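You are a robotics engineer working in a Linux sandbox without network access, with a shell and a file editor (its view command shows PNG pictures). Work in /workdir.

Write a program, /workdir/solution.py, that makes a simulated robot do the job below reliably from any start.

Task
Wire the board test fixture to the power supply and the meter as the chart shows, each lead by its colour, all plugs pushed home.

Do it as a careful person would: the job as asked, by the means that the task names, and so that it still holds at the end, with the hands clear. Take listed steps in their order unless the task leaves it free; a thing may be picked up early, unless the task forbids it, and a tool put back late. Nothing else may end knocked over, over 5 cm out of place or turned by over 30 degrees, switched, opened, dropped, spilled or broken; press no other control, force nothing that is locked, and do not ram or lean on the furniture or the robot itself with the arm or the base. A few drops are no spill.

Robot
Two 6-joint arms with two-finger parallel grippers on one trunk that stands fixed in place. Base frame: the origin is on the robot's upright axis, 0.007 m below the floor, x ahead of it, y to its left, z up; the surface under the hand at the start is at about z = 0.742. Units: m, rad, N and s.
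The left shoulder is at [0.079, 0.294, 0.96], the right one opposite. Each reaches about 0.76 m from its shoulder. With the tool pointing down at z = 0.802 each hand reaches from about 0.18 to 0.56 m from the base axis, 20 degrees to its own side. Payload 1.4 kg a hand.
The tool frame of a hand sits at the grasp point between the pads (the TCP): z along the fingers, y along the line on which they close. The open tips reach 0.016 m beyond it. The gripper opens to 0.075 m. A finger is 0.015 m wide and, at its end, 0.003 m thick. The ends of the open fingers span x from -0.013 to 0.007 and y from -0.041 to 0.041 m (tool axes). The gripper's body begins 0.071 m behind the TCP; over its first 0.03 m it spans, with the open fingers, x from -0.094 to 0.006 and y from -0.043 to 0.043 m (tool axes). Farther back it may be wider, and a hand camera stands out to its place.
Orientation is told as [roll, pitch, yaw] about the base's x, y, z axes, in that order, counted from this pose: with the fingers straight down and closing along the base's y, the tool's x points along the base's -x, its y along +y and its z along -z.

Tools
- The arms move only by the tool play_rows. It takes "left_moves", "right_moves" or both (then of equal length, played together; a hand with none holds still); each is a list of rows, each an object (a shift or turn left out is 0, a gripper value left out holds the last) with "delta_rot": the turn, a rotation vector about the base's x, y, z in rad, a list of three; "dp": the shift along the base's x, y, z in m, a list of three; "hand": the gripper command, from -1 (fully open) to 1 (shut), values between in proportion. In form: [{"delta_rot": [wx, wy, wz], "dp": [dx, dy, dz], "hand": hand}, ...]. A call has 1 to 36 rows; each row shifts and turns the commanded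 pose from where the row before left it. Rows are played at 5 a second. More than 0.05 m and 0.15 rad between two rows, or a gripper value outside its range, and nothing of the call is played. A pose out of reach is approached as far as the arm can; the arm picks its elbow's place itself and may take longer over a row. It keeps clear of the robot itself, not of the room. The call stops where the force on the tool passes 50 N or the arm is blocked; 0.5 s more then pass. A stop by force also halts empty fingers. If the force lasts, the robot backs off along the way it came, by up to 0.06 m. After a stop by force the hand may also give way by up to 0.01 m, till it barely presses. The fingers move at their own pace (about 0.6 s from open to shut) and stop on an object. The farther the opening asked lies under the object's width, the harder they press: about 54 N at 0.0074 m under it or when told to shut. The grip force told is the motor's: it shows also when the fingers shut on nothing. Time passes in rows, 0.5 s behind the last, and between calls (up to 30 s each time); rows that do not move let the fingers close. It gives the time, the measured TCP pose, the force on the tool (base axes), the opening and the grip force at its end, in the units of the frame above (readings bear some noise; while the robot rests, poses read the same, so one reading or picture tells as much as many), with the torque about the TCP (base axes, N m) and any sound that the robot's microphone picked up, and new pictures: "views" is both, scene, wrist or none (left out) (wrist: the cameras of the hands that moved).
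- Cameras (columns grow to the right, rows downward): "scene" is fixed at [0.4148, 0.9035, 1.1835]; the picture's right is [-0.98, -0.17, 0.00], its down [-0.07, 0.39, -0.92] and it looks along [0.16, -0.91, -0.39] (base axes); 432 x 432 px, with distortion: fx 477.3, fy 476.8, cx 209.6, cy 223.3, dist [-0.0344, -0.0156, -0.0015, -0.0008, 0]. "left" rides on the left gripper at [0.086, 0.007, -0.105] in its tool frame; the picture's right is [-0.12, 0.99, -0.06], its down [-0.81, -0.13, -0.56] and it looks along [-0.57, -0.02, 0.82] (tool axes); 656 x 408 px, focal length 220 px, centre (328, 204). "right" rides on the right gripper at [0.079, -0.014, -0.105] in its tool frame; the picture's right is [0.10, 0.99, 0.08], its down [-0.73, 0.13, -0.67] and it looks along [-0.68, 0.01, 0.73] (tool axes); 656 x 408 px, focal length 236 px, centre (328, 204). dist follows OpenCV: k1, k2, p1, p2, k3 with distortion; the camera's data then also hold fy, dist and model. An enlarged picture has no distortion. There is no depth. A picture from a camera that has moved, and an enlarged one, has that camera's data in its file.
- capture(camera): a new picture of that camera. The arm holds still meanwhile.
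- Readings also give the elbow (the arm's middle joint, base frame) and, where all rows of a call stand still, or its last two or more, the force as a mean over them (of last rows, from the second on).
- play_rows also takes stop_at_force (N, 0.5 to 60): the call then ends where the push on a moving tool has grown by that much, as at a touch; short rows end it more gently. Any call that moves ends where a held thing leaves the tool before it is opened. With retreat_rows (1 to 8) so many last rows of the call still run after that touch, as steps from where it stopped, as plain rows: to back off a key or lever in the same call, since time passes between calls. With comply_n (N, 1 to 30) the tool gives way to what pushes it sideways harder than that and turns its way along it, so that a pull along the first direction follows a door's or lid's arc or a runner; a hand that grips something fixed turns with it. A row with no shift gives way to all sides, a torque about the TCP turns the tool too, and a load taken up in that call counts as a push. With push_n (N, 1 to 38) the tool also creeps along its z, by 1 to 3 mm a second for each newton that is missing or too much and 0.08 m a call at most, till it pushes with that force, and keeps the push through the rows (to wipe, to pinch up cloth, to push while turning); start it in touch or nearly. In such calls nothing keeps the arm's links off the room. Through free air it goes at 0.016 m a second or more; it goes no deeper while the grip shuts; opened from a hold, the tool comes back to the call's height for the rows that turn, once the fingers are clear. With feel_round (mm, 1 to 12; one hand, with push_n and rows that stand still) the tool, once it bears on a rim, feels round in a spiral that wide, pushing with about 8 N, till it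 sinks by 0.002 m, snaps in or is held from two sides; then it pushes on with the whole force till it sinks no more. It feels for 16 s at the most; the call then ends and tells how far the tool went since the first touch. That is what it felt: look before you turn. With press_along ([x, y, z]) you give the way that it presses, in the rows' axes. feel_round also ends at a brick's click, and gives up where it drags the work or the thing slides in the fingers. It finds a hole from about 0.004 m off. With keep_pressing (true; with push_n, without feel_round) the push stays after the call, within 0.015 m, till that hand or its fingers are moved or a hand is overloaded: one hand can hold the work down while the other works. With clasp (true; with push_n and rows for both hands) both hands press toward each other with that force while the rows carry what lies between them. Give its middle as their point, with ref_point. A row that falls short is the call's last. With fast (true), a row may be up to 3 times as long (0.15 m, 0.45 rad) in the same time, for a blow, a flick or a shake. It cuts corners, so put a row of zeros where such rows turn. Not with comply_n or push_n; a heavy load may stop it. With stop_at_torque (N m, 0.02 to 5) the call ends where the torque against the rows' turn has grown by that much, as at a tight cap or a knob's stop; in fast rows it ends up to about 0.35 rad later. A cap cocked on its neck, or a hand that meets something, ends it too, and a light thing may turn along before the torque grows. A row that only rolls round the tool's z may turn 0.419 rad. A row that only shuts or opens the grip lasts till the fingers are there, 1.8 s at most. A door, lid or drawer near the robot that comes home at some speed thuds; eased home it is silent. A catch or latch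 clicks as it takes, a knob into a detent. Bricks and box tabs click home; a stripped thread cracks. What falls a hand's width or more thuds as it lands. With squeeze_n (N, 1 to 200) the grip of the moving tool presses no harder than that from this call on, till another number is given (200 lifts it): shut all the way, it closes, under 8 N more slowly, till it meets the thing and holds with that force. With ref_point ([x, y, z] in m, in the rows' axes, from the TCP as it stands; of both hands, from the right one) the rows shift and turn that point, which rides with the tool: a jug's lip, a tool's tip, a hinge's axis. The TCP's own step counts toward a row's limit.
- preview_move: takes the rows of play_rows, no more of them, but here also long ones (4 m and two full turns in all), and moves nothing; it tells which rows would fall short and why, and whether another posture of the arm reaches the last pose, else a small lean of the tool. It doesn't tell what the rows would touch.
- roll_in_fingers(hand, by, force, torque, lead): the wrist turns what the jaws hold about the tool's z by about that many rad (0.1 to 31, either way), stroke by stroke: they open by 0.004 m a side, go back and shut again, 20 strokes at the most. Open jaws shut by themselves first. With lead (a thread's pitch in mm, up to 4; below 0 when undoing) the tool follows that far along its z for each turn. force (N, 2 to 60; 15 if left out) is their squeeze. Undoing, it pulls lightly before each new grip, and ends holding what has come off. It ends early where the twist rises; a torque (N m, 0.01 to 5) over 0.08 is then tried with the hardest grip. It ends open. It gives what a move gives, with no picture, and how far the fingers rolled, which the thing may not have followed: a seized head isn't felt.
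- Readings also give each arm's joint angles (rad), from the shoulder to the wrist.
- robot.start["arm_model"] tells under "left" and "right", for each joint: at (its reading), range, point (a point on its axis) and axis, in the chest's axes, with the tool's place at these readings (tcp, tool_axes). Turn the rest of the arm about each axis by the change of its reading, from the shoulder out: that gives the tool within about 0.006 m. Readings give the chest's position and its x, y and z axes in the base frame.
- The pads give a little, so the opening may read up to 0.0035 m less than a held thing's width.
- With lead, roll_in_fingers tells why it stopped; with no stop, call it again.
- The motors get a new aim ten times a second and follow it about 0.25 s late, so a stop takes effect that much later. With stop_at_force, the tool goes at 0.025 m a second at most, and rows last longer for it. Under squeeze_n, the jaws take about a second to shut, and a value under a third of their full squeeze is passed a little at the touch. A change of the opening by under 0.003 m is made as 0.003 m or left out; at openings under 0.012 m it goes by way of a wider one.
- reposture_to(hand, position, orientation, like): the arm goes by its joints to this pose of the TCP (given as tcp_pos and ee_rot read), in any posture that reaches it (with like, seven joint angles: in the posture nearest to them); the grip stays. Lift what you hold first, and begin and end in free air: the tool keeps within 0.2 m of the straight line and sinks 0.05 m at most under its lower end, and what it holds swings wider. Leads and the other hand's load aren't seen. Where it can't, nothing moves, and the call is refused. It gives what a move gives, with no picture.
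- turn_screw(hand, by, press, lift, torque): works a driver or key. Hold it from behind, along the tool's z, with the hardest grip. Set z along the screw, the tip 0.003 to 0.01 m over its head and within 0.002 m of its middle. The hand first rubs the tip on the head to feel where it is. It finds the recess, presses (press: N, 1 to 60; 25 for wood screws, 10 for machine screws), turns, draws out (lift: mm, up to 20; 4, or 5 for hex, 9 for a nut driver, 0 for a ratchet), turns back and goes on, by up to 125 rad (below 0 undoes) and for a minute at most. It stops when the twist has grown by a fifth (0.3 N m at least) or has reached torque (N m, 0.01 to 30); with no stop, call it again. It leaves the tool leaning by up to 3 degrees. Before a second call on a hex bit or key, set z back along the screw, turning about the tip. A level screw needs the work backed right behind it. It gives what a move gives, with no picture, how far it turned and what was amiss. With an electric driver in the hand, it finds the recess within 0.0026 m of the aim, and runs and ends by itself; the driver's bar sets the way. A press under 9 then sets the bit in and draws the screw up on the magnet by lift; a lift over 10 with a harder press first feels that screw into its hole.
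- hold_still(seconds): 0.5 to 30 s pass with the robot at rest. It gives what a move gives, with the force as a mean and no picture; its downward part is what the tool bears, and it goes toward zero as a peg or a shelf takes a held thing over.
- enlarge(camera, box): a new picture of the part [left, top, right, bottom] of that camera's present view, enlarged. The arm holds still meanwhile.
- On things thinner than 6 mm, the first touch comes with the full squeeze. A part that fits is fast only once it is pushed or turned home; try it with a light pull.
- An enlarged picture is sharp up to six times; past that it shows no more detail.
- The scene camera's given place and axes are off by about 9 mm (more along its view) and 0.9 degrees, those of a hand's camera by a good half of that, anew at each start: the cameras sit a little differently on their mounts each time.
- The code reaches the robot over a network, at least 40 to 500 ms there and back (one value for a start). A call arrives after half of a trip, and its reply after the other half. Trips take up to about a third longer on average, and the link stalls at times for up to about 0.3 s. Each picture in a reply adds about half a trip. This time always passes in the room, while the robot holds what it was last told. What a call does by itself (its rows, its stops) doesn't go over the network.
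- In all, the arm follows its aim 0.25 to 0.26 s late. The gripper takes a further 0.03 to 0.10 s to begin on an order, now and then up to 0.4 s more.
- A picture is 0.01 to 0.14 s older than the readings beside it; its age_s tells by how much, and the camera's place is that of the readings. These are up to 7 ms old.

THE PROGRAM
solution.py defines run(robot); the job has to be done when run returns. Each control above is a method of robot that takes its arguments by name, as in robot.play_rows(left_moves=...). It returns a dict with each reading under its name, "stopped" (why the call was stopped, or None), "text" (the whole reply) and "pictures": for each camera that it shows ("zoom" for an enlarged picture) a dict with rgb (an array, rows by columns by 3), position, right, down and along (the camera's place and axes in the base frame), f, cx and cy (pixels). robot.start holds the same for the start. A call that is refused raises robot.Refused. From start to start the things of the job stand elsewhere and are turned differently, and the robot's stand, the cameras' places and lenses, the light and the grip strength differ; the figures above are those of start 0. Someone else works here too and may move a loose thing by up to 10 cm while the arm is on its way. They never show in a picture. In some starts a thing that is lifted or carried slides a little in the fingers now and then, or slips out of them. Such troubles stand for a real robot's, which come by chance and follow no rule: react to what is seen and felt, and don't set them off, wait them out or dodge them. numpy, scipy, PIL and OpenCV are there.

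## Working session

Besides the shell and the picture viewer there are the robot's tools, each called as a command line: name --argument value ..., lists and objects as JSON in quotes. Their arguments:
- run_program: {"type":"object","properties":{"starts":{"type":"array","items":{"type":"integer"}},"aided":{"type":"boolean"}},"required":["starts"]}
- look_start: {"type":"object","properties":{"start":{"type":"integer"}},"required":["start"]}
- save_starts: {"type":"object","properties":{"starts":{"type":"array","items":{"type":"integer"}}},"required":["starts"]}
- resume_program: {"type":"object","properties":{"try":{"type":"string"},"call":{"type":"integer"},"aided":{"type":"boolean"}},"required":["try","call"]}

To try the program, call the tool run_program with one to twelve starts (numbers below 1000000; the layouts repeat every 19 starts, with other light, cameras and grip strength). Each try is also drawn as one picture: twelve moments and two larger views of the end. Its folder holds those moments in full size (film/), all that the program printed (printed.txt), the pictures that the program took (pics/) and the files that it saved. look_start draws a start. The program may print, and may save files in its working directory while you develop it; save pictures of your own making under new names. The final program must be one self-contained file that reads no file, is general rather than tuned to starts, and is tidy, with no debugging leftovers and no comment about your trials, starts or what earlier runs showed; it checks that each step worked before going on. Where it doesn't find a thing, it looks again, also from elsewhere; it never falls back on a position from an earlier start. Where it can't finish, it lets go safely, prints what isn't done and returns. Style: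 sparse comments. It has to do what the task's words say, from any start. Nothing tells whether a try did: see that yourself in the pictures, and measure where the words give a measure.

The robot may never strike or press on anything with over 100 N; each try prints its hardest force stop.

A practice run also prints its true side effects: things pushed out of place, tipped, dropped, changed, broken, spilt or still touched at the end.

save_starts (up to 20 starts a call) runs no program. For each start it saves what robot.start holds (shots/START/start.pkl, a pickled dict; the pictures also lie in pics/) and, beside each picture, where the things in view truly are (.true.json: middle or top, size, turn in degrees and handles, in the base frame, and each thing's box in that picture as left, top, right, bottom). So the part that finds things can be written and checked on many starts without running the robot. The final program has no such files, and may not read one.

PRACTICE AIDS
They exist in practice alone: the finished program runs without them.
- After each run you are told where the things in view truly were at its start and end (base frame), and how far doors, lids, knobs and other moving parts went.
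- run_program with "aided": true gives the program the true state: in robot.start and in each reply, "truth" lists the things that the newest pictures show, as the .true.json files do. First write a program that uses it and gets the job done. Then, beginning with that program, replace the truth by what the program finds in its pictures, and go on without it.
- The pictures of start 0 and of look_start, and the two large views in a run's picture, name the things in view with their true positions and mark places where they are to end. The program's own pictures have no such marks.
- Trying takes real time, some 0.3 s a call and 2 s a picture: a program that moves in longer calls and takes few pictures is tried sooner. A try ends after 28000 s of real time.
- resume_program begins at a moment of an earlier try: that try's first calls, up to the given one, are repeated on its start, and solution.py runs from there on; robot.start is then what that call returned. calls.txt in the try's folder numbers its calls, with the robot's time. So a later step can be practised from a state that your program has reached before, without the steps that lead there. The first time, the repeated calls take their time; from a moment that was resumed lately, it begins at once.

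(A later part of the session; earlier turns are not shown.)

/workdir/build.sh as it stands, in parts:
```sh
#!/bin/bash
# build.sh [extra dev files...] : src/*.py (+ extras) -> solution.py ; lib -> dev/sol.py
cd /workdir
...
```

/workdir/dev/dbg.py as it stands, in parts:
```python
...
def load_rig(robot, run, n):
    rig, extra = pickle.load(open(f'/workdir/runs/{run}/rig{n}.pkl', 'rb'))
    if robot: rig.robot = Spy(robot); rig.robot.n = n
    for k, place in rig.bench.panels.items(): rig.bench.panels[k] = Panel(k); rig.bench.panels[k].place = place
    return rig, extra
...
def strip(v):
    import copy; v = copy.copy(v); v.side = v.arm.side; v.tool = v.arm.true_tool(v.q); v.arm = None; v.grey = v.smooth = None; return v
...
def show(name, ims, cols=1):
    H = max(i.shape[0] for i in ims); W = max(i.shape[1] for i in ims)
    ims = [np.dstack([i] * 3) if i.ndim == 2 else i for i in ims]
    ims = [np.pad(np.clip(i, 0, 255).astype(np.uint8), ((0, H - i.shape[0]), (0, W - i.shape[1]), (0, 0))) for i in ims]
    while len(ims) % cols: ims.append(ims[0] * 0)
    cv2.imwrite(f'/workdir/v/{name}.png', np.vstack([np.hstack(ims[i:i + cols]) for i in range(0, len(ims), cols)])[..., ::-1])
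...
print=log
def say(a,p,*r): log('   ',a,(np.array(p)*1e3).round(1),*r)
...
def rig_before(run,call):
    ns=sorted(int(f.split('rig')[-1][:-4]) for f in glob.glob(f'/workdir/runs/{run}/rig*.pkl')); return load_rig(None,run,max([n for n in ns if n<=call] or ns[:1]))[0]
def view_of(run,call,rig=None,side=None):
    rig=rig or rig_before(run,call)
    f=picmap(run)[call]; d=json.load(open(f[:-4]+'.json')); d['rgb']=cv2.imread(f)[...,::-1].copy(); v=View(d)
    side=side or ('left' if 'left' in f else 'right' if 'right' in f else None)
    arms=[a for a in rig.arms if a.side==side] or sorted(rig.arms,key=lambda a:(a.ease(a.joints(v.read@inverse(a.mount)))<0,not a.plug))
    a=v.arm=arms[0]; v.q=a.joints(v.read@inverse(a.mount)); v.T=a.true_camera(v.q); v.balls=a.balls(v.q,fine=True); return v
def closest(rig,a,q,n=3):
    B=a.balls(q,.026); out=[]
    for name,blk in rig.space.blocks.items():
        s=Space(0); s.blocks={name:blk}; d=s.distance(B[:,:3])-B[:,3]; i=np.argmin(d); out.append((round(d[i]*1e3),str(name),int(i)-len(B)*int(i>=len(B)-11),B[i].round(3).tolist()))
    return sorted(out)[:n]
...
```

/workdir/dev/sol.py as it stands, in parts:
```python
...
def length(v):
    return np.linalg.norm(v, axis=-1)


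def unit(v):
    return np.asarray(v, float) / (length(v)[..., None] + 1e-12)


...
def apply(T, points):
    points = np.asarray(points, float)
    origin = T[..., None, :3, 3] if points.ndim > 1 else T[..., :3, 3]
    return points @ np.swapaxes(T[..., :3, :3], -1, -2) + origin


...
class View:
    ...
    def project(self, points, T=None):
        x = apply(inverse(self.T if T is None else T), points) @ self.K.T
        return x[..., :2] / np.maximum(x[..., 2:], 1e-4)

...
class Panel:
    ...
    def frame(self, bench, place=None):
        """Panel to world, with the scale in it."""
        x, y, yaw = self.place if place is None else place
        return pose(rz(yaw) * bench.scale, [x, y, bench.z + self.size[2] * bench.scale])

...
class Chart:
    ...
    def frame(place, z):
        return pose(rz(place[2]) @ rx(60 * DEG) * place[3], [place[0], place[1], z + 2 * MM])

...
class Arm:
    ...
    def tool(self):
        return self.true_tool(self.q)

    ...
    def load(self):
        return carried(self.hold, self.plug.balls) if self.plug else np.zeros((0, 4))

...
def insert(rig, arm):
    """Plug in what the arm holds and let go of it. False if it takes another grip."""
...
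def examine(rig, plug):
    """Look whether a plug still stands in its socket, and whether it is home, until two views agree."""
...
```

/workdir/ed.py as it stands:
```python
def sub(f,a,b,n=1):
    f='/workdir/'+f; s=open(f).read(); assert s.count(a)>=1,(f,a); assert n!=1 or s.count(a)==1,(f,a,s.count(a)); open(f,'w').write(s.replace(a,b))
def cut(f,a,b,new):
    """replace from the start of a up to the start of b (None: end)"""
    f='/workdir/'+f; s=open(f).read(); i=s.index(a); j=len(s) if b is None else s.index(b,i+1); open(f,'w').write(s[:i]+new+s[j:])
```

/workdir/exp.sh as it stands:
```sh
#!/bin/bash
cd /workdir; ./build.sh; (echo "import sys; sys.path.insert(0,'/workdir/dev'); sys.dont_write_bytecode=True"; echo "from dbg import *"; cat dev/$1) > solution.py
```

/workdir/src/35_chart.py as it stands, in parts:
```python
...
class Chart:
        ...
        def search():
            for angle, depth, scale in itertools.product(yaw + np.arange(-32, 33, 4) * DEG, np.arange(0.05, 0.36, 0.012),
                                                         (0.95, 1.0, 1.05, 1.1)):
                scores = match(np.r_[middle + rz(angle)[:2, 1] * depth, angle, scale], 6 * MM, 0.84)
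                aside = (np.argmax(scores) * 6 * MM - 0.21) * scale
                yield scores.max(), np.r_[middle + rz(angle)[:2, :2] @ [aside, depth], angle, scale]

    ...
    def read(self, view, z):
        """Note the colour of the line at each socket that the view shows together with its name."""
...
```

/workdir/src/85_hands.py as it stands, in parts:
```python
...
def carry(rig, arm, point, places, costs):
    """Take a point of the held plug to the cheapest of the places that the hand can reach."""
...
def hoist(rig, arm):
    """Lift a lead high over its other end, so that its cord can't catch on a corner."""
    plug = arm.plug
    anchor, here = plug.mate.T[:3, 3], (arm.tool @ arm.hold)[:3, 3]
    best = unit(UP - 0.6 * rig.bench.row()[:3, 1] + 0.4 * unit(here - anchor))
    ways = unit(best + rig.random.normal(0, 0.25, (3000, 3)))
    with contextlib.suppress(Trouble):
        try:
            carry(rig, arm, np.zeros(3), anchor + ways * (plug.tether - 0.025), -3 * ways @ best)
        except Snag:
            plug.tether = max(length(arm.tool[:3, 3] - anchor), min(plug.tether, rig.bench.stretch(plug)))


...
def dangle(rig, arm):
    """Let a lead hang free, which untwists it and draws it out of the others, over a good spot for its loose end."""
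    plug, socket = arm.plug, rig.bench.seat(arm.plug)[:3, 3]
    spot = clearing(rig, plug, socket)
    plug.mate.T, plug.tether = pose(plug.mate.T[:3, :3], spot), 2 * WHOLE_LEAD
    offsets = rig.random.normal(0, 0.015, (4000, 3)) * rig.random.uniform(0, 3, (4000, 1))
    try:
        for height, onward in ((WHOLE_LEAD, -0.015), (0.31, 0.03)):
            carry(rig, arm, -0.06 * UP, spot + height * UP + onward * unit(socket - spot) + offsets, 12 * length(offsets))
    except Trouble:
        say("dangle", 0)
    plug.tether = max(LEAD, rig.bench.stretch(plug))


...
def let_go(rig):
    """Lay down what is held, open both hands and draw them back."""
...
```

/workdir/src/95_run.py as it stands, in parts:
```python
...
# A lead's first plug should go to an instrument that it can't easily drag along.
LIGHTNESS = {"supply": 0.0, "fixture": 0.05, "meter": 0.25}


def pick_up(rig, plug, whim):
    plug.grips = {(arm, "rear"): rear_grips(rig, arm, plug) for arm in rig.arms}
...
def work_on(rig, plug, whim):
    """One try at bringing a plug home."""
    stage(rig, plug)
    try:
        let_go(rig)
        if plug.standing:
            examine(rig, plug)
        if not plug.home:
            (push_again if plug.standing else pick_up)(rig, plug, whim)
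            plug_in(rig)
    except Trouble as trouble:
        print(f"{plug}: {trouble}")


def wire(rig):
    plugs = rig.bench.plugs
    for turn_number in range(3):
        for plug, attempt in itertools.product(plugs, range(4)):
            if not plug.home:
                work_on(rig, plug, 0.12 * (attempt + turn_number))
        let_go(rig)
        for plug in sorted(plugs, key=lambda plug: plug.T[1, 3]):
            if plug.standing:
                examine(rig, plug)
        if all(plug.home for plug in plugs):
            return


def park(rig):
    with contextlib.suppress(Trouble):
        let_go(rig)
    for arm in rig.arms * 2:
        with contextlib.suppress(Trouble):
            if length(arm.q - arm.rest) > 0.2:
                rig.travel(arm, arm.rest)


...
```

View /workdir/v/a.png

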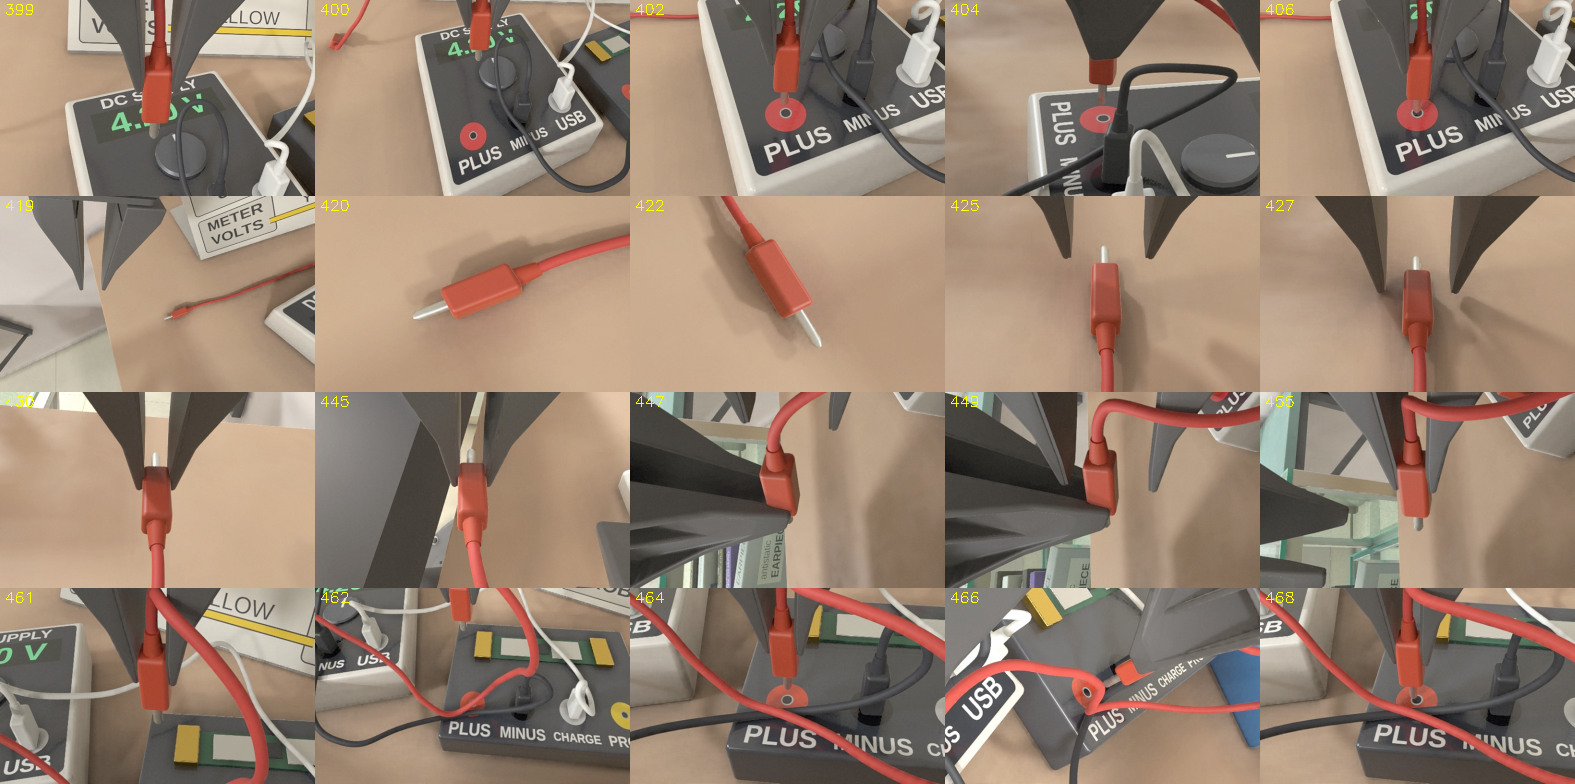

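```bash
cd /workdir/dev; cat > /tmp/a.py <<'E'
from dbg import *
run='052_start56'; rig=load_rig(None,run,329)[0]; P=rig.bench.panels['supply']; print(P.place, rig_before(run,9999).bench.panels['supply'].place)
ims=[]
for c,s in ((406,'left'),(419,'left'),(445,'left'),(449,'right'),(455,'right'),(462,'right')):
    v=view_of(run,c,rig,s); im=v.rgb.copy(); C=np.array([(-1,-1),(1,-1),(1,1),(-1,1)])*P.size[:2]/2
    cv2.polylines(im,[np.int32(v.project(apply(P.frame(rig.bench),np.c_[C,np.zeros(4)])))],True,(0,255,0),2); ims.append(cv2.resize(im[::-1,::-1],None,fx=.6,fy=.6))
show('a',ims,3)
for n in (416,438,455):
    r=load_rig(None,run,n)[0]
    for a in r.arms: print(n,a.side,a.tool[:3,3],closest(r,a,a.q,2))
    print([(p.T[:3,3],p.tether) for p in r.bench.plugs if p.colour=='red'])
for c in (425,427): v=view_of(run,c,rig,'left'); print(c,closest(rig,v.arm,v.q,2))
E
python3 - < /tmp/a.py
```

```text
[ 0.3737  0.2055 -1.3855] [ 0.3795  0.2249 -1.0647]
416 left [0.3201 0.2368 0.8946] [(44, "('shoulder', 0.3)", -11, [0.079, 0.296, 1.079, 0.045]), (65, "('supply', 'PLUS')", 46, [0.317, 0.222, 0.88, 0.002])]
416 right [0.3637 0.0526 0.9406] [(33, "('shoulder', -0.3)", -11, [0.104, -0.24, 1.066, 0.045]), (60, 'trunk', -7, [0.172, -0.145, 1.192, 0.042])]
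[(array([0.321 , 0.2365, 0.7766]), 0.29), (array([0.4735, 0.3774, 0.7374]), 0.29)]
438 left [0.2735 0.2981 1.0434] [(38, "('shoulder', 0.3)", -11, [0.044, 0.3, 1.073, 0.045]), (144, 'trunk', 0, [0.163, 0.24, 1.125, 0.019])]
438 right [0.3637 0.0526 0.9406] [(33, "('shoulder', -0.3)", -11, [0.104, -0.24, 1.066, 0.045]), (60, 'trunk', -7, [0.172, -0.145, 1.192, 0.042])]
[(array([0.321 , 0.2365, 0.7766]), 0.29), (array([0.4847, 0.3878, 0.7325]), 0.29)]
455 left [0.2154 0.257  0.9209] [(43, "('shoulder', 0.3)", -11, [0.069, 0.303, 1.078, 0.045]), (75, 'yoke', 25, [0.197, 0.251, 0.912, 0.002])]
455 right [0.2309 0.1856 0.9105] [(30, "('shoulder', -0.3)", -11, [0.11, -0.227, 1.057, 0.045]), (51, 'trunk', -8, [0.157, -0.158, 1.176, 0.045])]
[(array([0.321 , 0.2365, 0.7766]), 0.29), (array([0.4847, 0.3878, 0.7325]), 0.29)]
425 [(33, "('shoulder', 0.3)", -11, [0.16, 0.321, 1.045, 0.045]), (57, 'cabinet', 8, [0.443, 0.443, 0.853, 0.016])]
427 [(33, "('shoulder', 0.3)", -11, [0.163, 0.322, 1.043, 0.045]), (41, 'supply', 0, [0.464, 0.265, 0.832, 0.019])]
```

View /workdir/v/a.png

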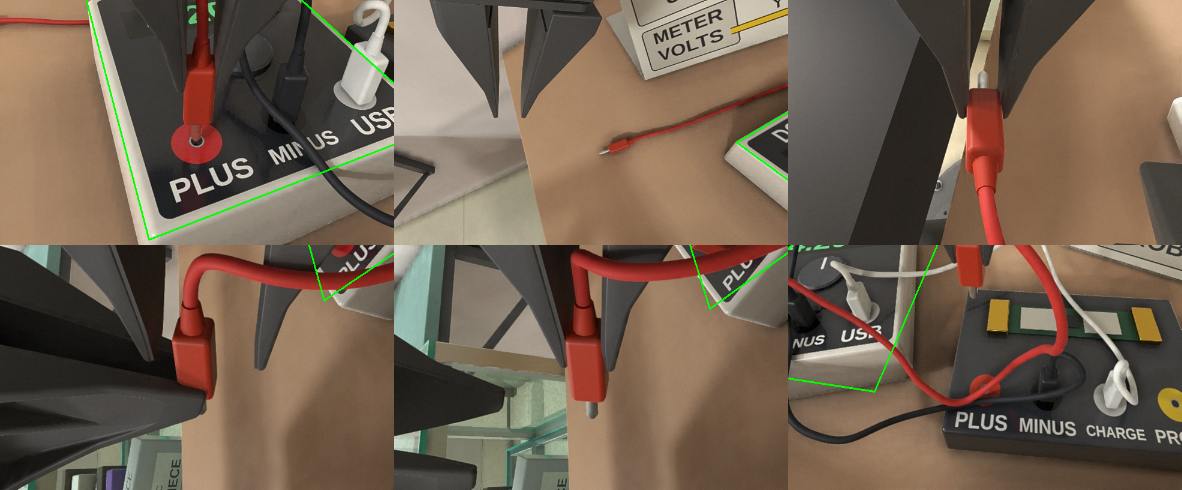

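```bash
cd /workdir; cat src/70_survey.py; ls shots | tr '\n' ' '; ls shots/11 shots/11/pics; python3 - <<'E'
import json,glob
for f in sorted(glob.glob('/workdir/shots/11/pics/*.true.json'))[:3]:
    d=json.load(open(f)); d=d if isinstance(d,list) else d.get('things',d)
    print([(t['name'],t['centre'],t.get('yaw')) for t in d])
E
ls runs | grep -E "start(11|30|49|68)$"
```

```text
# ---------------------------------------------------------------- getting to know the bench

def look_round(rig):
    """Find the three instruments."""
    bench = rig.bench

    def take_in(view):
        for panel in bench.panels.values():
            if panel.place is None:
                panel.place = bench.search(view, panel)
        bench.sightings.append((view, bench.sight(view, 0.045)))
        if bench.sightings[-1][1]:
            bench.adjust()

    for y, yaw, tilt in ((0.3, 12, 10), (0.12, -12, 8)):
        for arm in rig.arms:
            goal = arm.joints(pose(attitude(-arm.sign * yaw * DEG, tilt * DEG), (0.3, -arm.sign * y, 0.98)))
            rig.travel(arm, goal, IDLE)
            take_in(rig.look(arm))
    order = list(bench.panels.values())
    for attempt in range(12):
        missing = [panel for panel in order if panel.place is None]
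        if not missing:
            return
        spot = rig.random.uniform((0.25, -0.35), (0.55, 0.35))
        if attempt % 3 < 2 and bench.placed():
            known = bench.placed()[attempt % len(bench.placed())]
            spot = known.place[:2] + rz(known.place[2])[:2, 0] * 0.18 * (order.index(missing[0]) - order.index(known))
        spot, above = np.r_[spot, bench.z + 0.07], unit(UP + rig.random.normal(0, 0.1 * min(attempt, 4), 3))
        for arm in sorted(rig.arms, key=lambda arm: length(arm.shoulder - spot)):
            if rig.face(arm, spot, (0.24, 0.36), lambda directions, q: directions @ above):
                take_in(rig.look(arm))
                break
    raise Trouble("could not find all three instruments")


def read_chart(rig):
    bench, chart = rig.bench, rig.bench.chart
    row = bench.row()

    def unread():
        """The chart's frame, and points at the sockets whose lines are still to be read."""
        guess = np.r_[apply(row, [0, 0.2, 0])[:2], heading(row[:3, 0]), 1]
        frame = chart.frame(guess if chart.place is None else chart.place, bench.z)
        ends = [(x * k, y, 25) for socket, (x, y) in TERMINALS.items() if socket not in chart.lines for k in (0.8, 2.6)]
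        return frame, apply(frame, np.reshape(ends, (-1, 3)) * MM)

    def worth(view):
        points = unread()[1]
        sharp = length(points - view.eye) / view.f < 3.2 * MM
        return (view.shows(points) & sharp & ~screened(view.eye, points, view.balls)).sum()

    views = [view for view, _ in bench.sightings]
    for attempt in range(16):
        frame, points = unread()
        view = max(views, key=worth, default=None)
        if view and worth(view) >= (8 if chart.place is None else 2):
            views.remove(view)
        else:
            points = points[:8] if attempt % 4 > 1 else points
            arm = sorted(rig.arms, key=lambda arm: length(arm.shoulder - points.mean(axis=0)))[attempt % 2]
            facing = unit(frame[:3, 2] + rig.random.normal(0, 0.03 * attempt, 3))
            if not rig.face(arm, points, (0.3, 0.75), lambda directions, q: directions @ facing):
                continue
            middle = apply(frame, [0, 0.13, 0])
            view = rig.look(arm, middle, length(middle - arm.tool[:3, 3]) / 0.3)
        if chart.locate(view, bench.z, row[:2, 3], heading(row[:3, 0])):
            chart.read(view, bench.z)
            bench.furnish()
        if len(chart.lines) == len(TERMINALS):
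            return chart.wiring()
    raise Trouble("could not read the chart")


def calibrate(rig, arm, count):
    """Look at the instruments from postures that differ as much as they can."""
    bench = rig.bench
    panels = sorted(bench.placed(), key=lambda panel: length(panel.place[:2] - arm.shoulder[:2]))
    rig.make_way(rig.other(arm), np.array([np.r_[panel.place[:2], 0.92, 0.1] for panel in panels[:2]]), 0.1)
    for i in range(count):
        taken = np.array([view.q for view, seen in bench.sightings if view.arm is arm and seen] + [arm.q])

        def liking(directions, q):
            return length((q[:, None] - taken) * [1.5, 1, 1, 1, 1.5, 0.7]).min(axis=1) - 10 * (directions[:, 2] < 0.6)

        panel = panels[i % 2]
        corners = apply(panel.frame(bench), panel.size * [[0.4, 0.4, 0], [-0.4, 0.4, 0], [0.4, -0.4, 0], [-0.4, -0.4, 0]])
        if rig.face(arm, corners + 8 * MM * UP, (0.19, 0.3), liking):
            view = rig.look(arm)
            bench.sightings.append((view, bench.sight(view, 0.025)))
        if i in (2, count - 1):
            arm.find_tips([view for view, _ in bench.sightings if view.arm is arm])
            bench.adjust()
            bench.furnish()


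def survey(rig):
    """Map the bench and calibrate the arms. Returns the wiring that the chart shows."""
    bench, space = rig.bench, rig.space
    for side in (-1, 0, 1):
        space.put(("unseen", side), pose(rz(side * np.pi / 2)), (0.55 - 0.07 * abs(side), -1, 0), (1, 1, 2))
    look_round(rig)
    wiring = read_chart(rig)
    for side in (-1, 0, 1):
        del space.blocks["unseen", side]
    bench.find_table(0.03)
    space.floor = bench.z + 0.07
    for arm in rig.arms:
        calibrate(rig, arm, 8)
    bench.find_table(0.003)
    space.floor = bench.z
    return wiring
0 1 10 11 12 13 14 15 16 17 18 2 3 4 5 6 7 8 9 shots/11:
pics
start.pkl

shots/11/pics:
000_left.json
000_left.png
000_left.true.json
000_right.json
000_right.png
000_right.true.json
000_scene.json
000_scene.png
000_scene.true.json
[('red test lead', [0.56, -0.085, 0.729], None), ('red plug', [0.421, -0.039, 0.732], 64.0), ('red plug', [0.502, 0.019, 0.732], 81.0), ('black test lead', [0.62, -0.286, 0.729], None), ('black plug', [0.499, -0.224, 0.732], 78.0), ('black plug', [0.554, -0.185, 0.732], 20.0), ('yellow test lead', [0.025, -0.756, 0.729], None), ('board test fixture', [0.21, -0.325, 0.744], -129.0), ('wiring chart', [0.427, -0.522, 0.859], -135.0), ('bench power supply', [0.382, -0.227, 0.753], -164.0), ('bench meter', [0.122, -0.478, 0.749], -145.0)]
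[('red test lead', [0.56, -0.085, 0.729], None), ('red plug', [0.421, -0.039, 0.732], 64.0), ('red plug', [0.502, 0.019, 0.732], 81.0), ('black test lead', [0.62, -0.286, 0.729], None), ('black plug', [0.499, -0.224, 0.732], 78.0), ('black plug', [0.554, -0.185, 0.732], 20.0), ('yellow test lead', [0.025, -0.756, 0.729], None), ('board test fixture', [0.21, -0.325, 0.744], -129.0), ('wiring chart', [0.427, -0.522, 0.859], -135.0), ('bench power supply', [0.382, -0.227, 0.753], -164.0), ('bench meter', [0.122, -0.478, 0.749], -145.0)]
[('red test lead', [0.56, -0.085, 0.729], None), ('red plug', [0.421, -0.039, 0.732], 64.0), ('red plug', [0.502, 0.019, 0.732], 81.0), ('black test lead', [0.62, -0.286, 0.729], None), ('black plug', [0.499, -0.224, 0.732], 78.0), ('black plug', [0.554, -0.185, 0.732], 20.0), ('yellow test lead', [0.025, -0.756, 0.729], None), ('board test fixture', [0.21, -0.325, 0.744], -129.0), ('wiring chart', [0.427, -0.522, 0.859], -135.0), ('bench power supply', [0.382, -0.227, 0.753], -164.0), ('bench meter', [0.122, -0.478, 0.749], -145.0)]
020_start30
021_start30
```

```bash
cd /workdir; python3 - <<'E'
import cv2,numpy as np
a=[cv2.imread(f'shots/11/pics/000_{n}.png') for n in ('scene','right')]
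a[0]=cv2.resize(a[0],(408,408)); cv2.imwrite('v/a.png',np.hstack([a[0],a[1][::-1,::-1]]))
import pickle; s=pickle.load(open('shots/11/start.pkl','rb')); print(s['arm_model']['right']['range'], s['right_tcp_pos'], s['left_tcp_pos'])
E
cat src/75_find.py | sed -n 1,240p
```

```text
[[-2.58309, 3.01942], [-1.53589, 2.05949], [0.0, 0.0], [0.03491, 3.05433], [-1.53589, 1.53589], [0.03491, 3.10669], [-2.05949, 2.05949]] [0.2837, -0.3554, 1.0052] [0.2739, -0.0099, 0.9537]
# ---------------------------------------------------------------- finding plugs

DOT = 1.5 * MM
HEADINGS = np.arange(0, 360, 10) * DEG
# Shapes seen from above, as strips in mm: weight, middle and half length along the shape, least and most distance aside.
PLUG_SHAPE = ((1, 0, 13, -1, 5), (0.25, -20, 6, -1, 1.5), (-0.5, 0, 13, 9, 13), (-0.4, -20, 4, 4.5, 8.5),
              (-0.15, 18, 3, -1, 6), (-0.3, 27, 3, -1, 6))
CORD_SHAPE = ((1, 0, 22, -1, 1.2), (-4, 0, 22, 5, 20))


def spreads(shift, twist):
    """A pose's uncertainty from mm and degrees."""
    return np.r_[np.ones(3) * shift * MM, np.ones(3) * twist * DEG]


def close_up(rig, arm, T):
    middle = apply(T, [0, 0, -0.01])
    return rig.look(arm, middle, length(middle - arm.true_camera(arm.q)[:3, 3]) / 0.045)


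def colour_maps(bench, view, centre, reach, height=4 * MM):
    """A level patch round a point: its points, where the view shows them against the table, and each lead's colour there."""
    steps = np.arange(-reach, reach, DOT)
    points = np.dstack(np.meshgrid(centre[0] + steps, centre[1] + steps, bench.z + height))
    behind = view.eye + (points - view.eye) * (view.eye[2] - bench.z - 4 * MM) / (view.eye[2] - bench.z - height)
    plane, size = pose(np.eye(3) * DOT, points[0, 0]), (len(steps),) * 2
    rgb, valid = view.flatten(blur(view.rgb, 0.6), plane, size)
    hidden, body = (cv2.resize(np.float32(space.hides(view.eye, behind[1::3, 1::3])), size) > 0.3 for space in (bench.space, BODY))
    robot = body | (view.flatten(view.unhidden(), plane, size)[0] == 0)
    valid &= (blur(np.float32(robot), 5 * MM / DOT) < 0.05) & (bench.inside(behind) > -0.025)
    bare = valid & ~hidden & (bench.inside(behind) > 0) & (bench.ground(behind) == bench.z)
    usual = np.median(rgb[bare] if bare.sum() > 100 else rgb.reshape(-1, 3), axis=0)
    table = cv2.medianBlur(np.uint8(np.where(bare[..., None], rgb, usual)), 2 * int(0.03 / DOT) + 1)
    r, g, b = np.moveaxis(np.log((np.float32(rgb) + 8) / (np.float32(table) + 8)), -1, 0)

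    def ramp(x, low, high):
        return np.clip((x - low) / (high - low), 0, 1) * valid

    return points, bare, {
        "red": ramp(r - g, 0.2, 0.5),
        "yellow": ramp(g - b, 0.15, 0.45) * ramp(g - r, -0.35, -0.2),
        "white": ramp(b - r, 0.08, 0.25) * ramp(b, 0.15, 0.5) * (rgb[..., 2] < 1.4 * rgb[..., 0]),
        "black": ramp(b - r, 0.08, 0.28) * ramp(-r, 0.25, 0.6),
    }


def matches(image, shape):
    """How well a shape fits at each point of a map, and at which heading."""
    x, y = np.meshgrid(*[np.arange(-21, 22) * DOT / MM] * 2)
    scores = []
    for angle in HEADINGS:
        u, v = x * np.cos(angle) + y * np.sin(angle), abs(y * np.cos(angle) - x * np.sin(angle))
        strips = [(weight, (abs(u - middle) < half) & (v > low) & (v < high)) for weight, middle, half, low, high in shape]
        scores.append(cv2.filter2D(image, -1, sum(weight * strip / strip.sum() for weight, strip in strips)))
    return np.max(scores, axis=0), HEADINGS[np.argmax(scores, axis=0)]


def likely_plugs(bench, view, centre, colour):
    """Scores and poses of what looks like a plug of that colour in the view."""
    points, bare, maps = colour_maps(bench, view, centre, 0.3)
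    best, angles = matches(maps[colour], PLUG_SHAPE)
    best = best * (unit(view.eye - points)[..., 2] > 0.4) - 0.25 * ~bare
    found = []
    while best.max() > 0.5 and len(found) < 8:
        column, row = cv2.minMaxLoc(best)[3]
        ray = points[row, column] + np.outer(np.arange(0, 0.15, MM), unit(view.eye - points[row, column]))
        place = ray[np.flatnonzero(ray[:, 2] < bench.ground(ray) + 5 * MM)[-1]]
        found.append((best.max(), lying(place, angles[row, column])))
        cv2.circle(best, (column, row), 6, 0, -1)
    return found


def lying(middle, yaw):
    """The pose of a plug that lies flat."""
    return pose(rz(yaw) @ ry(np.pi / 2) @ rz(np.pi), middle) @ pose(p=-MIDDLE)


def turned(T, R):
    """A plug's pose, turned about the middle of its body."""
    return T @ pose(R, MIDDLE) @ pose(p=-MIDDLE)


def credit(plug, views, T, shown):
    """How well the views show what is in sight of a plug."""
    return shown @ [0.65, 0.2, 0.15]


def conviction(plug, views, T, shown):
    """How surely the views show a whole plug."""
    axis = apply(T, np.outer(np.linspace(-0.035, 0.01, 10), UP))
    exposed = min(1, 0.2 + max(view.sees(axis).mean() for view in views))
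    return (np.prod((shown + 0.1) ** [0.6, 0.2, 0.2]) - 0.1) * exposed * max(plug.purity(view, T) for view in views)


def best_fit(views, guesses, spread, plays=None, rate=credit):
    """The plug, pose and rating that come out best from guesses of plug, pose and handicap."""
    fits = []
    for plug, guess, handicap in guesses:
        T, shown = plug.fit(views, guess, spread, plays)
        fits.append((plug, T, rate(plug, views, T, shown) - handicap, guess, shown))
    best = max(fits, key=lambda fit: fit[2])
    note("best", best[0], views, best[3], best[1], best[4])
    return best[:3]


def loose_ends(plug):
    """The kinds of plug that may lie about on this one's lead."""
    return [plug] if plug.kind == plug.mate.kind or plug.mate.standing else [plug, plug.mate]


def candidates(bench, view, centre, plug):
    """Ratings and poses of what may be a plug of this one's lead."""
    rated = []
    for score, guess in likely_plugs(bench, view, centre, plug.colour):
        fits = [(end, [view], *end.fit([view], turned(guess, rx(flip)), spreads(3, 6)))
                for end in loose_ends(plug) for flip in (0, np.pi)]
        rated.append((score * max(conviction(*fit) for fit in fits) + 2 * max(score - 1, 0), guess))
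    return rated


def recognise(rig, arm, plug, guess, least):
    """Look closely and from two sides at what may be a plug. Returns which end it is, its pose and the views, or None."""
    def rate(end, views, T, shown):
        return conviction(end, views, T, shown) - 25 * max(rig.bench.z - 3 * MM - apply(T, end.parts[0])[:, 2].min(), 0)

    def liking(directions, q):
        return 0.4 * directions[:, 2] - abs(directions @ first - 0.75) - (directions @ last > 0.8) * (len(views) > 1)

    rolls = np.array([0, 45] if plug.kind == "banana" else [0, 45, 90, -45]) * DEG
    spread, plays = spreads(np.array([2, 3, 3]), np.array([8, 6, 12])), [1.5 * MM] * 2
    views = [close_up(rig, arm, guess)]
    guesses = [(end, turned(guess, rx(flip) @ rz(roll)), 0.05 * bool(roll))
               for end in loose_ends(plug) for flip in (0, np.pi) for roll in rolls]
    end, T, score = best_fit(views, guesses, spread, None, conviction)
    if 0.2 < score < 0.6:
        guesses = [(end, turned(T, ry(pitch * DEG) @ rx(flip) @ rz(roll)), 0.03 * bool(pitch))
                   for pitch in range(-60, 61, 30) for flip in (0, np.pi) for roll in rolls]
        end, T, score = best_fit(views, guesses, 1.5 * spread, None, conviction)
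    if score < least - 0.05:
        return None
    guess, first = T, unit(views[0].eye - T[:3, 3])
    points = apply(T, np.outer([-0.035, -0.02, -0.005, 0.01], UP)) + 4 * MM * UP
    for _ in range(2):
        last = unit(views[-1].eye - guess[:3, 3])
        if not rig.face(arm, points, (0.19, 0.28), liking, 0.75):
            break
        views[1:] = [close_up(rig, arm, guess)]
        guesses = [(end, turned(guess, rz(roll)), 0.02 * bool(roll)) for end in loose_ends(plug) for roll in rolls]
        guesses += [(end, shifted(guess, first * rise), 0.03) for rise in (-0.01, 0.01, 0.02, 0.03)]
        end, T, score = best_fit(views, guesses, spread, plays, rate)
        if score < 0.6:
            across = unit(np.cross(first @ guess[:3, :3], UP))
            guesses = [(end, shifted(turned(guess, turn(across * tip * DEG)), first * rise), 0.03)
                       for tip in range(-80, 81, 20) for rise in (-0.008, 0.004, 0.016, 0.028, 0.04)]
            end, T, score = best_fit(views, guesses + [(end, T, 0)], 1.5 * spread, plays, rate)
            guesses = [(end, turned(T, rz(roll)), 0.02 * bool(roll)) for end in loose_ends(plug) for roll in rolls]
            end, T, score = best_fit(views, guesses, spread, plays, rate)
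        if score > least:
            break
    rise = apply(T, end.parts[0])[:, 2].min() - rig.bench.ground(apply(T, MIDDLE))
    if abs(T[2, :2]).max() > np.cos(7 * DEG) and abs(rise) < 0.013:
        T = shifted(T, first * (np.clip(rise, -MM, MM) - rise) / first[2])
    middle, mate = apply(T, MIDDLE), carried(plug.mate.T, plug.mate.balls + [0, 0, 0, 4 * MM])
    aloft, ground = middle[2] > rig.bench.z + 0.012, rig.bench.ground(middle)
    plugged = (ground > rig.bench.z and (abs(T[2, 2]) > 0.9 or middle[2] < ground)
               or plug.mate.standing and all(screened(view.eye, 2 * middle - view.eye, mate) for view in views))
    return (end, T, views) if score > (0.54 if aloft else least) and not plugged else None


def open_cells(rig):
    """Points all over the table and the instruments."""
    cells = apply(rig.bench.row(), [(x, y, 0) for x in np.arange(-0.6, 0.6, 0.03) for y in np.arange(-0.3, 0.27, 0.03)])
    cells[:, 2] = rig.bench.ground(cells) + 0.01
    return cells[(rig.bench.inside(cells) > 0) & (rig.space.distance(cells) > 3 * MM)]


def overlook(rig, cells, centre, slant=UP):
    """A picture from above of the cells round one of them. Notes where it shows leads lying."""
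    patch = cells[length(cells - centre) < 0.11]
    for arm in sorted(rig.arms, key=lambda arm: length(arm.shoulder - centre)):
        rig.make_way(rig.other(arm), np.array([np.r_[centre + 0.15 * UP, 0.12]]))
        if rig.face(arm, patch, (0.27, 0.42), lambda directions, q: directions @ slant - 0.05 * abs(q[:, 5]), 0.85):
            break
    view = rig.look(arm, patch.mean(axis=0), length(centre - arm.true_camera(arm.q)[:3, 3]) / 0.22)
    points, bare, maps = colour_maps(rig.bench, view, centre, 0.22)
    for colour, strength in maps.items():
        rig.bench.cords.setdefault(colour, []).extend(points[bare & (strength > 0.7) & (rig.bench.inside(points) > 0.02)][::20])
    return view


def glimpse(rig, plugs):
    """Note roughly where each lead's plugs lie."""
    cells = open_cells(rig)
    centres = [cells[np.argmin(length(cells - apply(rig.bench.row(), [x, 0, 0])))] for x in (-0.33, 0.33)]
    views = [(overlook(rig, cells, centre), centre) for centre in centres]
    views += [(view, min(centres, key=lambda centre: length(centre - view.eye))) for view, _ in rig.bench.sightings[:2]]
    for plug in plugs:
        found = [(score, T) for view, centre in views for score, T in candidates(rig.bench, view, centre, plug)
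                 if rig.space.distance(apply(T, MIDDLE), floor=False) > 0.01]
        plug.T = plug.mate.T = max(found, key=lambda guess: guess[0], default=(0, rig.bench.row()))[1]


def find(rig, plug, weary):
    """Search the table for a plug, outward from where it was last. Notes its pose and returns close views, or None.

    If weary of the plug found before, one like it at the lead's other end comes first.
    """
    bench, cells = rig.bench, open_cells(rig)
    if plug.mate.standing:
        cells = cells[length(cells - plug.mate.T[:3, 3]) < WHOLE_LEAD]
    searched, start, refuted = np.zeros(len(cells)), apply(plug.T, MIDDLE), []
    bench.cords[plug.colour] = []
    odds, around = np.exp(-length(cells - start) / 0.08) + 0.02, length(cells[:, None] - cells) < 0.09
    for attempt in range(12):
        i = np.argmax(around @ (odds * 0.12 ** searched))
        centre, again = cells[i], searched[i] >= 1
        view = overlook(rig, cells, centre, unit(UP + rig.random.normal(0, 0.4, 3) * again))
        arm = view.arm
        searched += 0.4 * around[i]
        searched += view.sees(cells) & ~rig.space.hides(view.eye, cells) & (length(cells - centre) < 0.28)
        for panel in bench.placed():
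            if view.sees(apply(panel.frame(bench), np.pad(panel.patches.reshape(-1, 2), ((0, 0), (0, 1))))).mean() > 0.7:
                bench.follow(view, panel, np.mean(list(panel.sockets.values()), axis=0))
        guesses = candidates(bench, view, centre, plug) + [(0.41, plug.T)] * (weary and plug.seen and attempt == 0)
        guesses = [(score - (weary and not plug.mate.standing and length(apply(T, MIDDLE) - start) < 0.012), T)
                   for score, T in guesses if score > (0.2 if again else 0.4)]
        for _, T in sorted(guesses, key=lambda guess: -guess[0])[:4]:
            if sum(length(apply(T, MIDDLE) - place) < 7 * MM for place in refuted) <= again:
                refuted.append(apply(T, MIDDLE))
                if length(arm.q - view.q) > 0.05:
                    rig.travel(arm, view.q)
                found = recognise(rig, arm, plug, T, 0.42 if again else 0.5)
                if found:
                    end, end.T, views = found
                    end.seen = True
                    if not end.mate.seen:
                        end.mate.T = end.T
                    if end is plug:
                        return views
    return None
```

View /workdir/v/a.png

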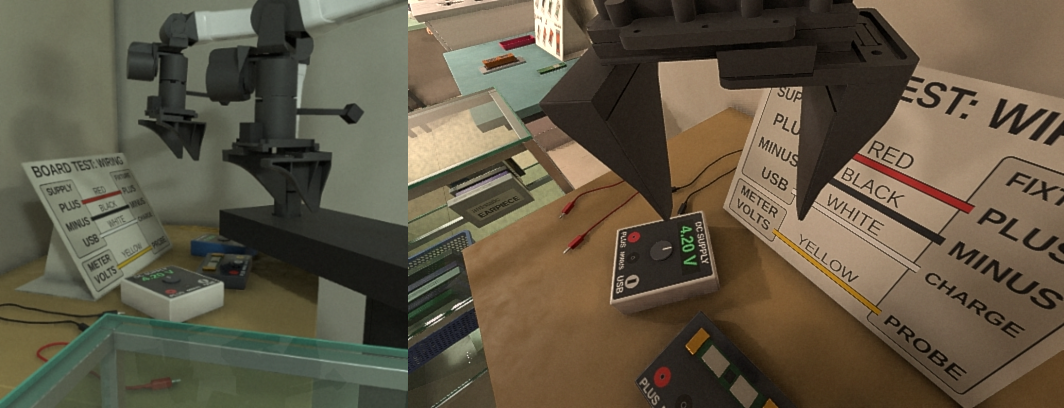

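```bash
cd /workdir; cat > /tmp/p.py <<'E'
import sys; sys.path.insert(0,'/workdir')
from ed import *
sub('src/85_hands.py','''    try:
        for height, onward in ((WHOLE_LEAD, -0.015), (0.31, 0.03)):
            carry(rig, arm, -0.06 * UP, spot + height * UP + onward * unit(socket - spot) + offsets, 12 * length(offsets))
    except Trouble:
        say("dangle", 0)
''','''    with contextlib.suppress(Trouble):
        for height, onward in ((WHOLE_LEAD, -0.015), (0.31, 0.03)):
            carry(rig, arm, -0.06 * UP, spot + height * UP + onward * unit(socket - spot) + offsets, 12 * length(offsets))
            say("dangled", arm.tool[:3, 3], spot)
''')
f='src/95_run.py'
sub(f,'''"meter": 0.25}
''','''"meter": 0.25}
# A fit that finds nothing to work on ends a step like any other trouble.
MISHAPS = (Trouble, ValueError, IndexError, cv2.error)
''')
sub(f,'except Trouble as trouble:','except MISHAPS as trouble:',2)
sub(f,'contextlib.suppress(Trouble)','contextlib.suppress(*MISHAPS)',2)
cut(f,'def wire(','def park(','''def review(rig):
    """Look at every plug again, as the work on the others may have drawn it up."""
    for plug in sorted(rig.bench.plugs, key=lambda plug: plug.T[1, 3]):
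        try:
            let_go(rig)
            if plug.standing:
                examine(rig, plug)
        except MISHAPS as trouble:
            plug.home = False
            print(f"{plug}: {trouble}")


def wire(rig):
    plugs = rig.bench.plugs
    for turn_number in range(4):
        for plug, attempt in itertools.product(plugs, range(4)):
            if not plug.home:
                work_on(rig, plug, 0.12 * (attempt + turn_number))
        review(rig)
        if all(plug.home for plug in plugs):
            return


''')
E
python3 /tmp/p.py; cat > final.sh <<'E'
#!/bin/bash
cd /workdir
python3 - <<'P'
import glob,re,ast
s='\n\n\n'.join(open(f).read().strip('\n') for f in sorted(glob.glob('src/*.py')) if '01_note' not in f)+'\n'
s=re.sub(r'(?m)^ +(arm and )?(note|say|stage)\(.*\n','',s)
compile(s,'solution.py','exec'); assert not re.search(r'\b(note|say|stage)\(|HOOK',s)
open('solution.py','w').write(s); print(len(s.split('\n')),'lines')
P
E
chmod +x final.sh; ./final.sh; python3 -m pyflakes solution.py 2>&1 | head; grep -n "^DOT" solution.py; grep -n "DOT" src/30_panel.py src/35_chart.py src/20_view.py
```

```text
2708 lines
python3.13: No module named pyflakes
311:DOT = 0.2 * MM
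1554:DOT = 1.5 * MM
src/30_panel.py:12:DOT = 0.2 * MM
src/30_panel.py:13:ART = np.array([[DOT, 0, -431.5 * DOT], [0, -DOT, 399.5 * DOT], [0, 0, 1]])
src/30_panel.py:58:        ends = cv2.perspectiveTransform(np.array([[middle, middle + [DOT, 0], middle + [0, DOT]]]), H)[0]
```

```bash
cd /workdir; sed -n 54,170p src/30_panel.py; cat > lint.py <<'E'
import ast,collections,re,builtins
s=open('/workdir/solution.py').read(); t=ast.parse(s); defs=collections.Counter()
for n in t.body:
    if isinstance(n,(ast.FunctionDef,ast.ClassDef)): defs[n.name]+=1
    elif isinstance(n,ast.Assign):
        for g in n.targets:
            for x in ast.walk(g):
                if isinstance(x,ast.Name): defs[x.id]+=1
    elif isinstance(n,(ast.Import,ast.ImportFrom)):
        for a in n.names: defs[a.asname or a.name]+=1
print('twice',[k for k,v in defs.items() if v>1])
loads=collections.Counter(n.id for n in ast.walk(t) if isinstance(n,ast.Name) and isinstance(n.ctx,ast.Load))
attrs=collections.Counter(n.attr for n in ast.walk(t) if isinstance(n,ast.Attribute) and isinstance(n.ctx,ast.Load))
print('unused',[k for k in defs if not loads[k]])
print('unused methods',[m.name for c in t.body if isinstance(c,ast.ClassDef) for m in c.body if isinstance(m,ast.FunctionDef) and not attrs[m.name] and m.name[0]!='_'])
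print('unread attrs',{n.attr for n in ast.walk(t) if isinstance(n,ast.Attribute) and isinstance(n.ctx,ast.Store) and not attrs[n.attr]})
for f in [m for c in t.body for m in ([c] if isinstance(c,ast.FunctionDef) else c.body if isinstance(c,ast.ClassDef) else []) if isinstance(m,ast.FunctionDef)]:
    st={n.id for n in ast.walk(f) if isinstance(n,ast.Name) and isinstance(n.ctx,ast.Store)}|{a.arg for a in ast.walk(f) if isinstance(a,ast.arg)}|{n.name for n in ast.walk(f) if isinstance(n,(ast.FunctionDef,ast.ExceptHandler)) and n is not f and n.name}
    ld={n.id for n in ast.walk(f) if isinstance(n,ast.Name) and isinstance(n.ctx,ast.Load)}
    if st-ld-{'_','self'}: print(f.name,'unused',st-ld-{'_','self'})
    if ld-st-set(defs)-set(dir(builtins)): print(f.name,'UNDEFINED',ld-st-set(defs)-set(dir(builtins)))
    if st&set(defs): print(f.name,'shadows',st&set(defs))
print('long',[(i+1,len(l)) for i,l in enumerate(s.split('\n')) if len(l)>130])
E
python3 lint.py
```

```text
    def draw(self, H, size):
        """The print as a camera would see it through the homography H."""
        middle = self.patches.mean(axis=(0, 1))
        ends = cv2.perspectiveTransform(np.array([[middle, middle + [DOT, 0], middle + [0, DOT]]]), H)[0]
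        per_dot = np.linalg.norm(ends[1:] - ends[0], axis=1).max()
        over = 3 if per_dot < 0.8 else 2
        level = int(np.clip(np.floor(-np.log2(per_dot * over)), 0, 3))
        k = 2 ** level
        coarse = np.array([[k, 0, (k - 1) / 2], [0, k, (k - 1) / 2], [0, 0, 1]])
        fine = np.array([[over, 0, (over - 1) / 2], [0, over, (over - 1) / 2], [0, 0, 1]])
        big = cv2.warpPerspective(self.arts[level], fine @ H @ ART @ coarse, (size[0] * over, size[1] * over))
        return blur(cv2.resize(big, size, interpolation=cv2.INTER_AREA), 0.8)

    def scores(self, view, frame, reach):
        """For each patch of print in view: its middle, its expected pixel and its match at each shift."""
        corners = apply(frame, np.dstack([self.patches, np.zeros(self.patches.shape[:2])]))
        uv = view.project(corners)
        areas = np.array([cv2.contourArea(np.float32(np.clip(quad, -1e4, 1e4))) for quad in uv])
        seen = np.flatnonzero(view.shows(corners, -reach // 3).all(axis=1) & (areas > 40))
        if len(seen) == 0 or view.T[2, 3] < frame[2, 3] + 5 * MM:
            return []
        low = np.floor(uv[seen].min(axis=(0, 1))).astype(int) - 2
        size = np.ceil(uv[seen].max(axis=(0, 1))).astype(int) + 3 - low
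        model = self.draw(np.array([[1, 0, -low[0]], [0, 1, -low[1]], [0, 0, 1]]) @ view.homography(frame), tuple(size))
        pad = 2 * reach + 4
        grey = cv2.copyMakeBorder(blur(view.grey, 0.5), pad, pad, pad, pad, cv2.BORDER_REFLECT)
        found = []
        for i in seen:
            (x0, y0), (x1, y1) = np.floor(uv[i].min(axis=0)).astype(int), np.ceil(uv[i].max(axis=0)).astype(int) + 1
            mask = np.zeros((y1 - y0, x1 - x0), np.float32)
            cv2.fillConvexPoly(mask, np.int32(np.round(uv[i] - [x0, y0])), 1.0)
            patch = model[y0 - low[1]:y1 - low[1], x0 - low[0]:x1 - low[0]]
            n = mask.sum()
            patch = (patch - (patch * mask).sum() / n) * mask
            area = grey[y0 + pad - reach:y1 + pad + reach, x0 + pad - reach:x1 + pad + reach]
            area = area - area.mean()
            dot, total, squares = (cv2.matchTemplate(a, b, cv2.TM_CCORR)
                                   for a, b in ((area, patch), (area, mask), (area * area, mask)))
            spread = np.sqrt(np.maximum(squares - total ** 2 / n, 16 * n))
            middle = np.r_[self.patches[i].mean(axis=0), 0]
            found.append((middle, view.project(apply(frame, middle)), dot / (spread * np.linalg.norm(patch) + 1e-6)))
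        return found

    def match(self, view, frame, reach, least=0.75):
        """Points of the panel and the pixels at which the picture shows them."""
        found = self.scores(view, frame, reach)
        points, pixels = [], []
        if found:
            play = max(2, reach // 5)
            kernel = np.ones((2 * play + 1, 2 * play + 1))
            votes = sum(cv2.dilate(np.maximum(s - 0.5, 0) ** 2, kernel) for _, _, s in found)
            x, y = cv2.minMaxLoc(blur(votes, play / 2))[3]
            x0, y0 = max(x - play - 2, 0), max(y - play - 2, 0)
            for middle, expected, s in found:
                score, at = summit(s[y0:y + play + 3, x0:x + play + 3])
                if score > least:
                    points.append(middle)
                    pixels.append(expected + at + [x0, y0] - reach)
        return np.reshape(points, (-1, 3)), np.reshape(pixels, (-1, 2))


def resect(view, points, pixels, prior, shift, twist):
    """The camera's pose from known points, held near the prior by so many m and rad."""
    noise = 0.12 * np.sqrt(view.f / 240)
    spread = np.repeat([shift, twist], 3)

    def errors(d):
        e = (view.project(points, nudged(prior, d * spread)) - pixels) / noise
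        size = np.linalg.norm(e, axis=1, keepdims=True)
        return np.r_[(e / (1 + (size / 2) ** 2) ** 0.3).ravel(), d]

    d = least_squares(errors, gap(prior, view.T) / spread, max_nfev=25).x
    T = nudged(prior, d * spread)
    return T, np.linalg.norm(view.project(points, T) - pixels, axis=1) < 5 * noise


def track(view, panel, frame, slack):
    """Matches of a panel's print in a view whose pose may be off by the slack, in m at the panel."""
    prior = view.T
    distance = max(np.linalg.norm(frame[:3, 3] - prior[:3, 3]), 0.1)
    reach = int(np.clip(slack * view.f / distance, 5, 70))
    try:
        for reach, least in ((reach, 0.62), (max(reach // 4, 4), 0.7), (3, 0.8)):
            points, pixels = panel.match(view, frame, reach, least)
            if len(points) < 3:
                return points[:0], pixels[:0]
            view.T, good = resect(view, apply(frame, points), pixels, prior, slack / 2, slack * 2)
    finally:
        view.T = prior
    if good.sum() < 3:
        good[:] = False
    return points[good], pixels[good]


def edge_field(image, faint):
    slopes = np.dstack([cv2.Sobel(image, -1, 1, 0), cv2.Sobel(image, -1, 0, 1)])
    return slopes / np.sqrt(blur((slopes ** 2).sum(axis=2), 1.5) + faint ** 2)[..., None]


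def register(view, panel, frame, centre, slack):
    """Match the print round a point by its edges, much of which may be hidden.

    Returns how clearly the best match stands out, its strength and the pixel of the point.
    """
    expected, gain = view.project(centre), view.f / length(centre - view.eye)
    reach, (rows, columns) = int(slack * gain), np.indices(view.grey.shape)
    near = 1 / (1 + ((columns - expected[0]) ** 2 + (rows - expected[1]) ** 2) / (0.03 * gain) ** 2) ** 2
    model = np.float32(edge_field(panel.draw(view.homography(frame), tuple(view.size)), 0.3) * near[..., None])
    image = np.pad(edge_field(blur(view.grey, 0.7), 12), ((reach, reach), (reach, reach), (0, 0)))
    scores = cv2.matchTemplate(image, model, cv2.TM_CCORR) / np.float32((model ** 2).sum() + 1)
    best, at = summit(scores)
    cv2.circle(scores, np.int32(at), int(2.5 * MM * gain) + 1, 0, -1)
    return best / (scores.max() + 0.02), best, expected + at - reach
twice ['DOT']
unused ['wrap', 'run']
unused methods []
unread attrs {'force'}
trembling shadows {'span'}
edges shadows {'span'}
align shadows {'matches'}
look_round unused {'q'}
read_chart unused {'q'}
credit unused {'plug', 'views', 'T'}
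recognise unused {'q'}
meeting unused {'i'}
unmoved unused {'q'}
examine unused {'q'}
long [(1579, 131), (2007, 132), (2063, 133), (2141, 135)]
```

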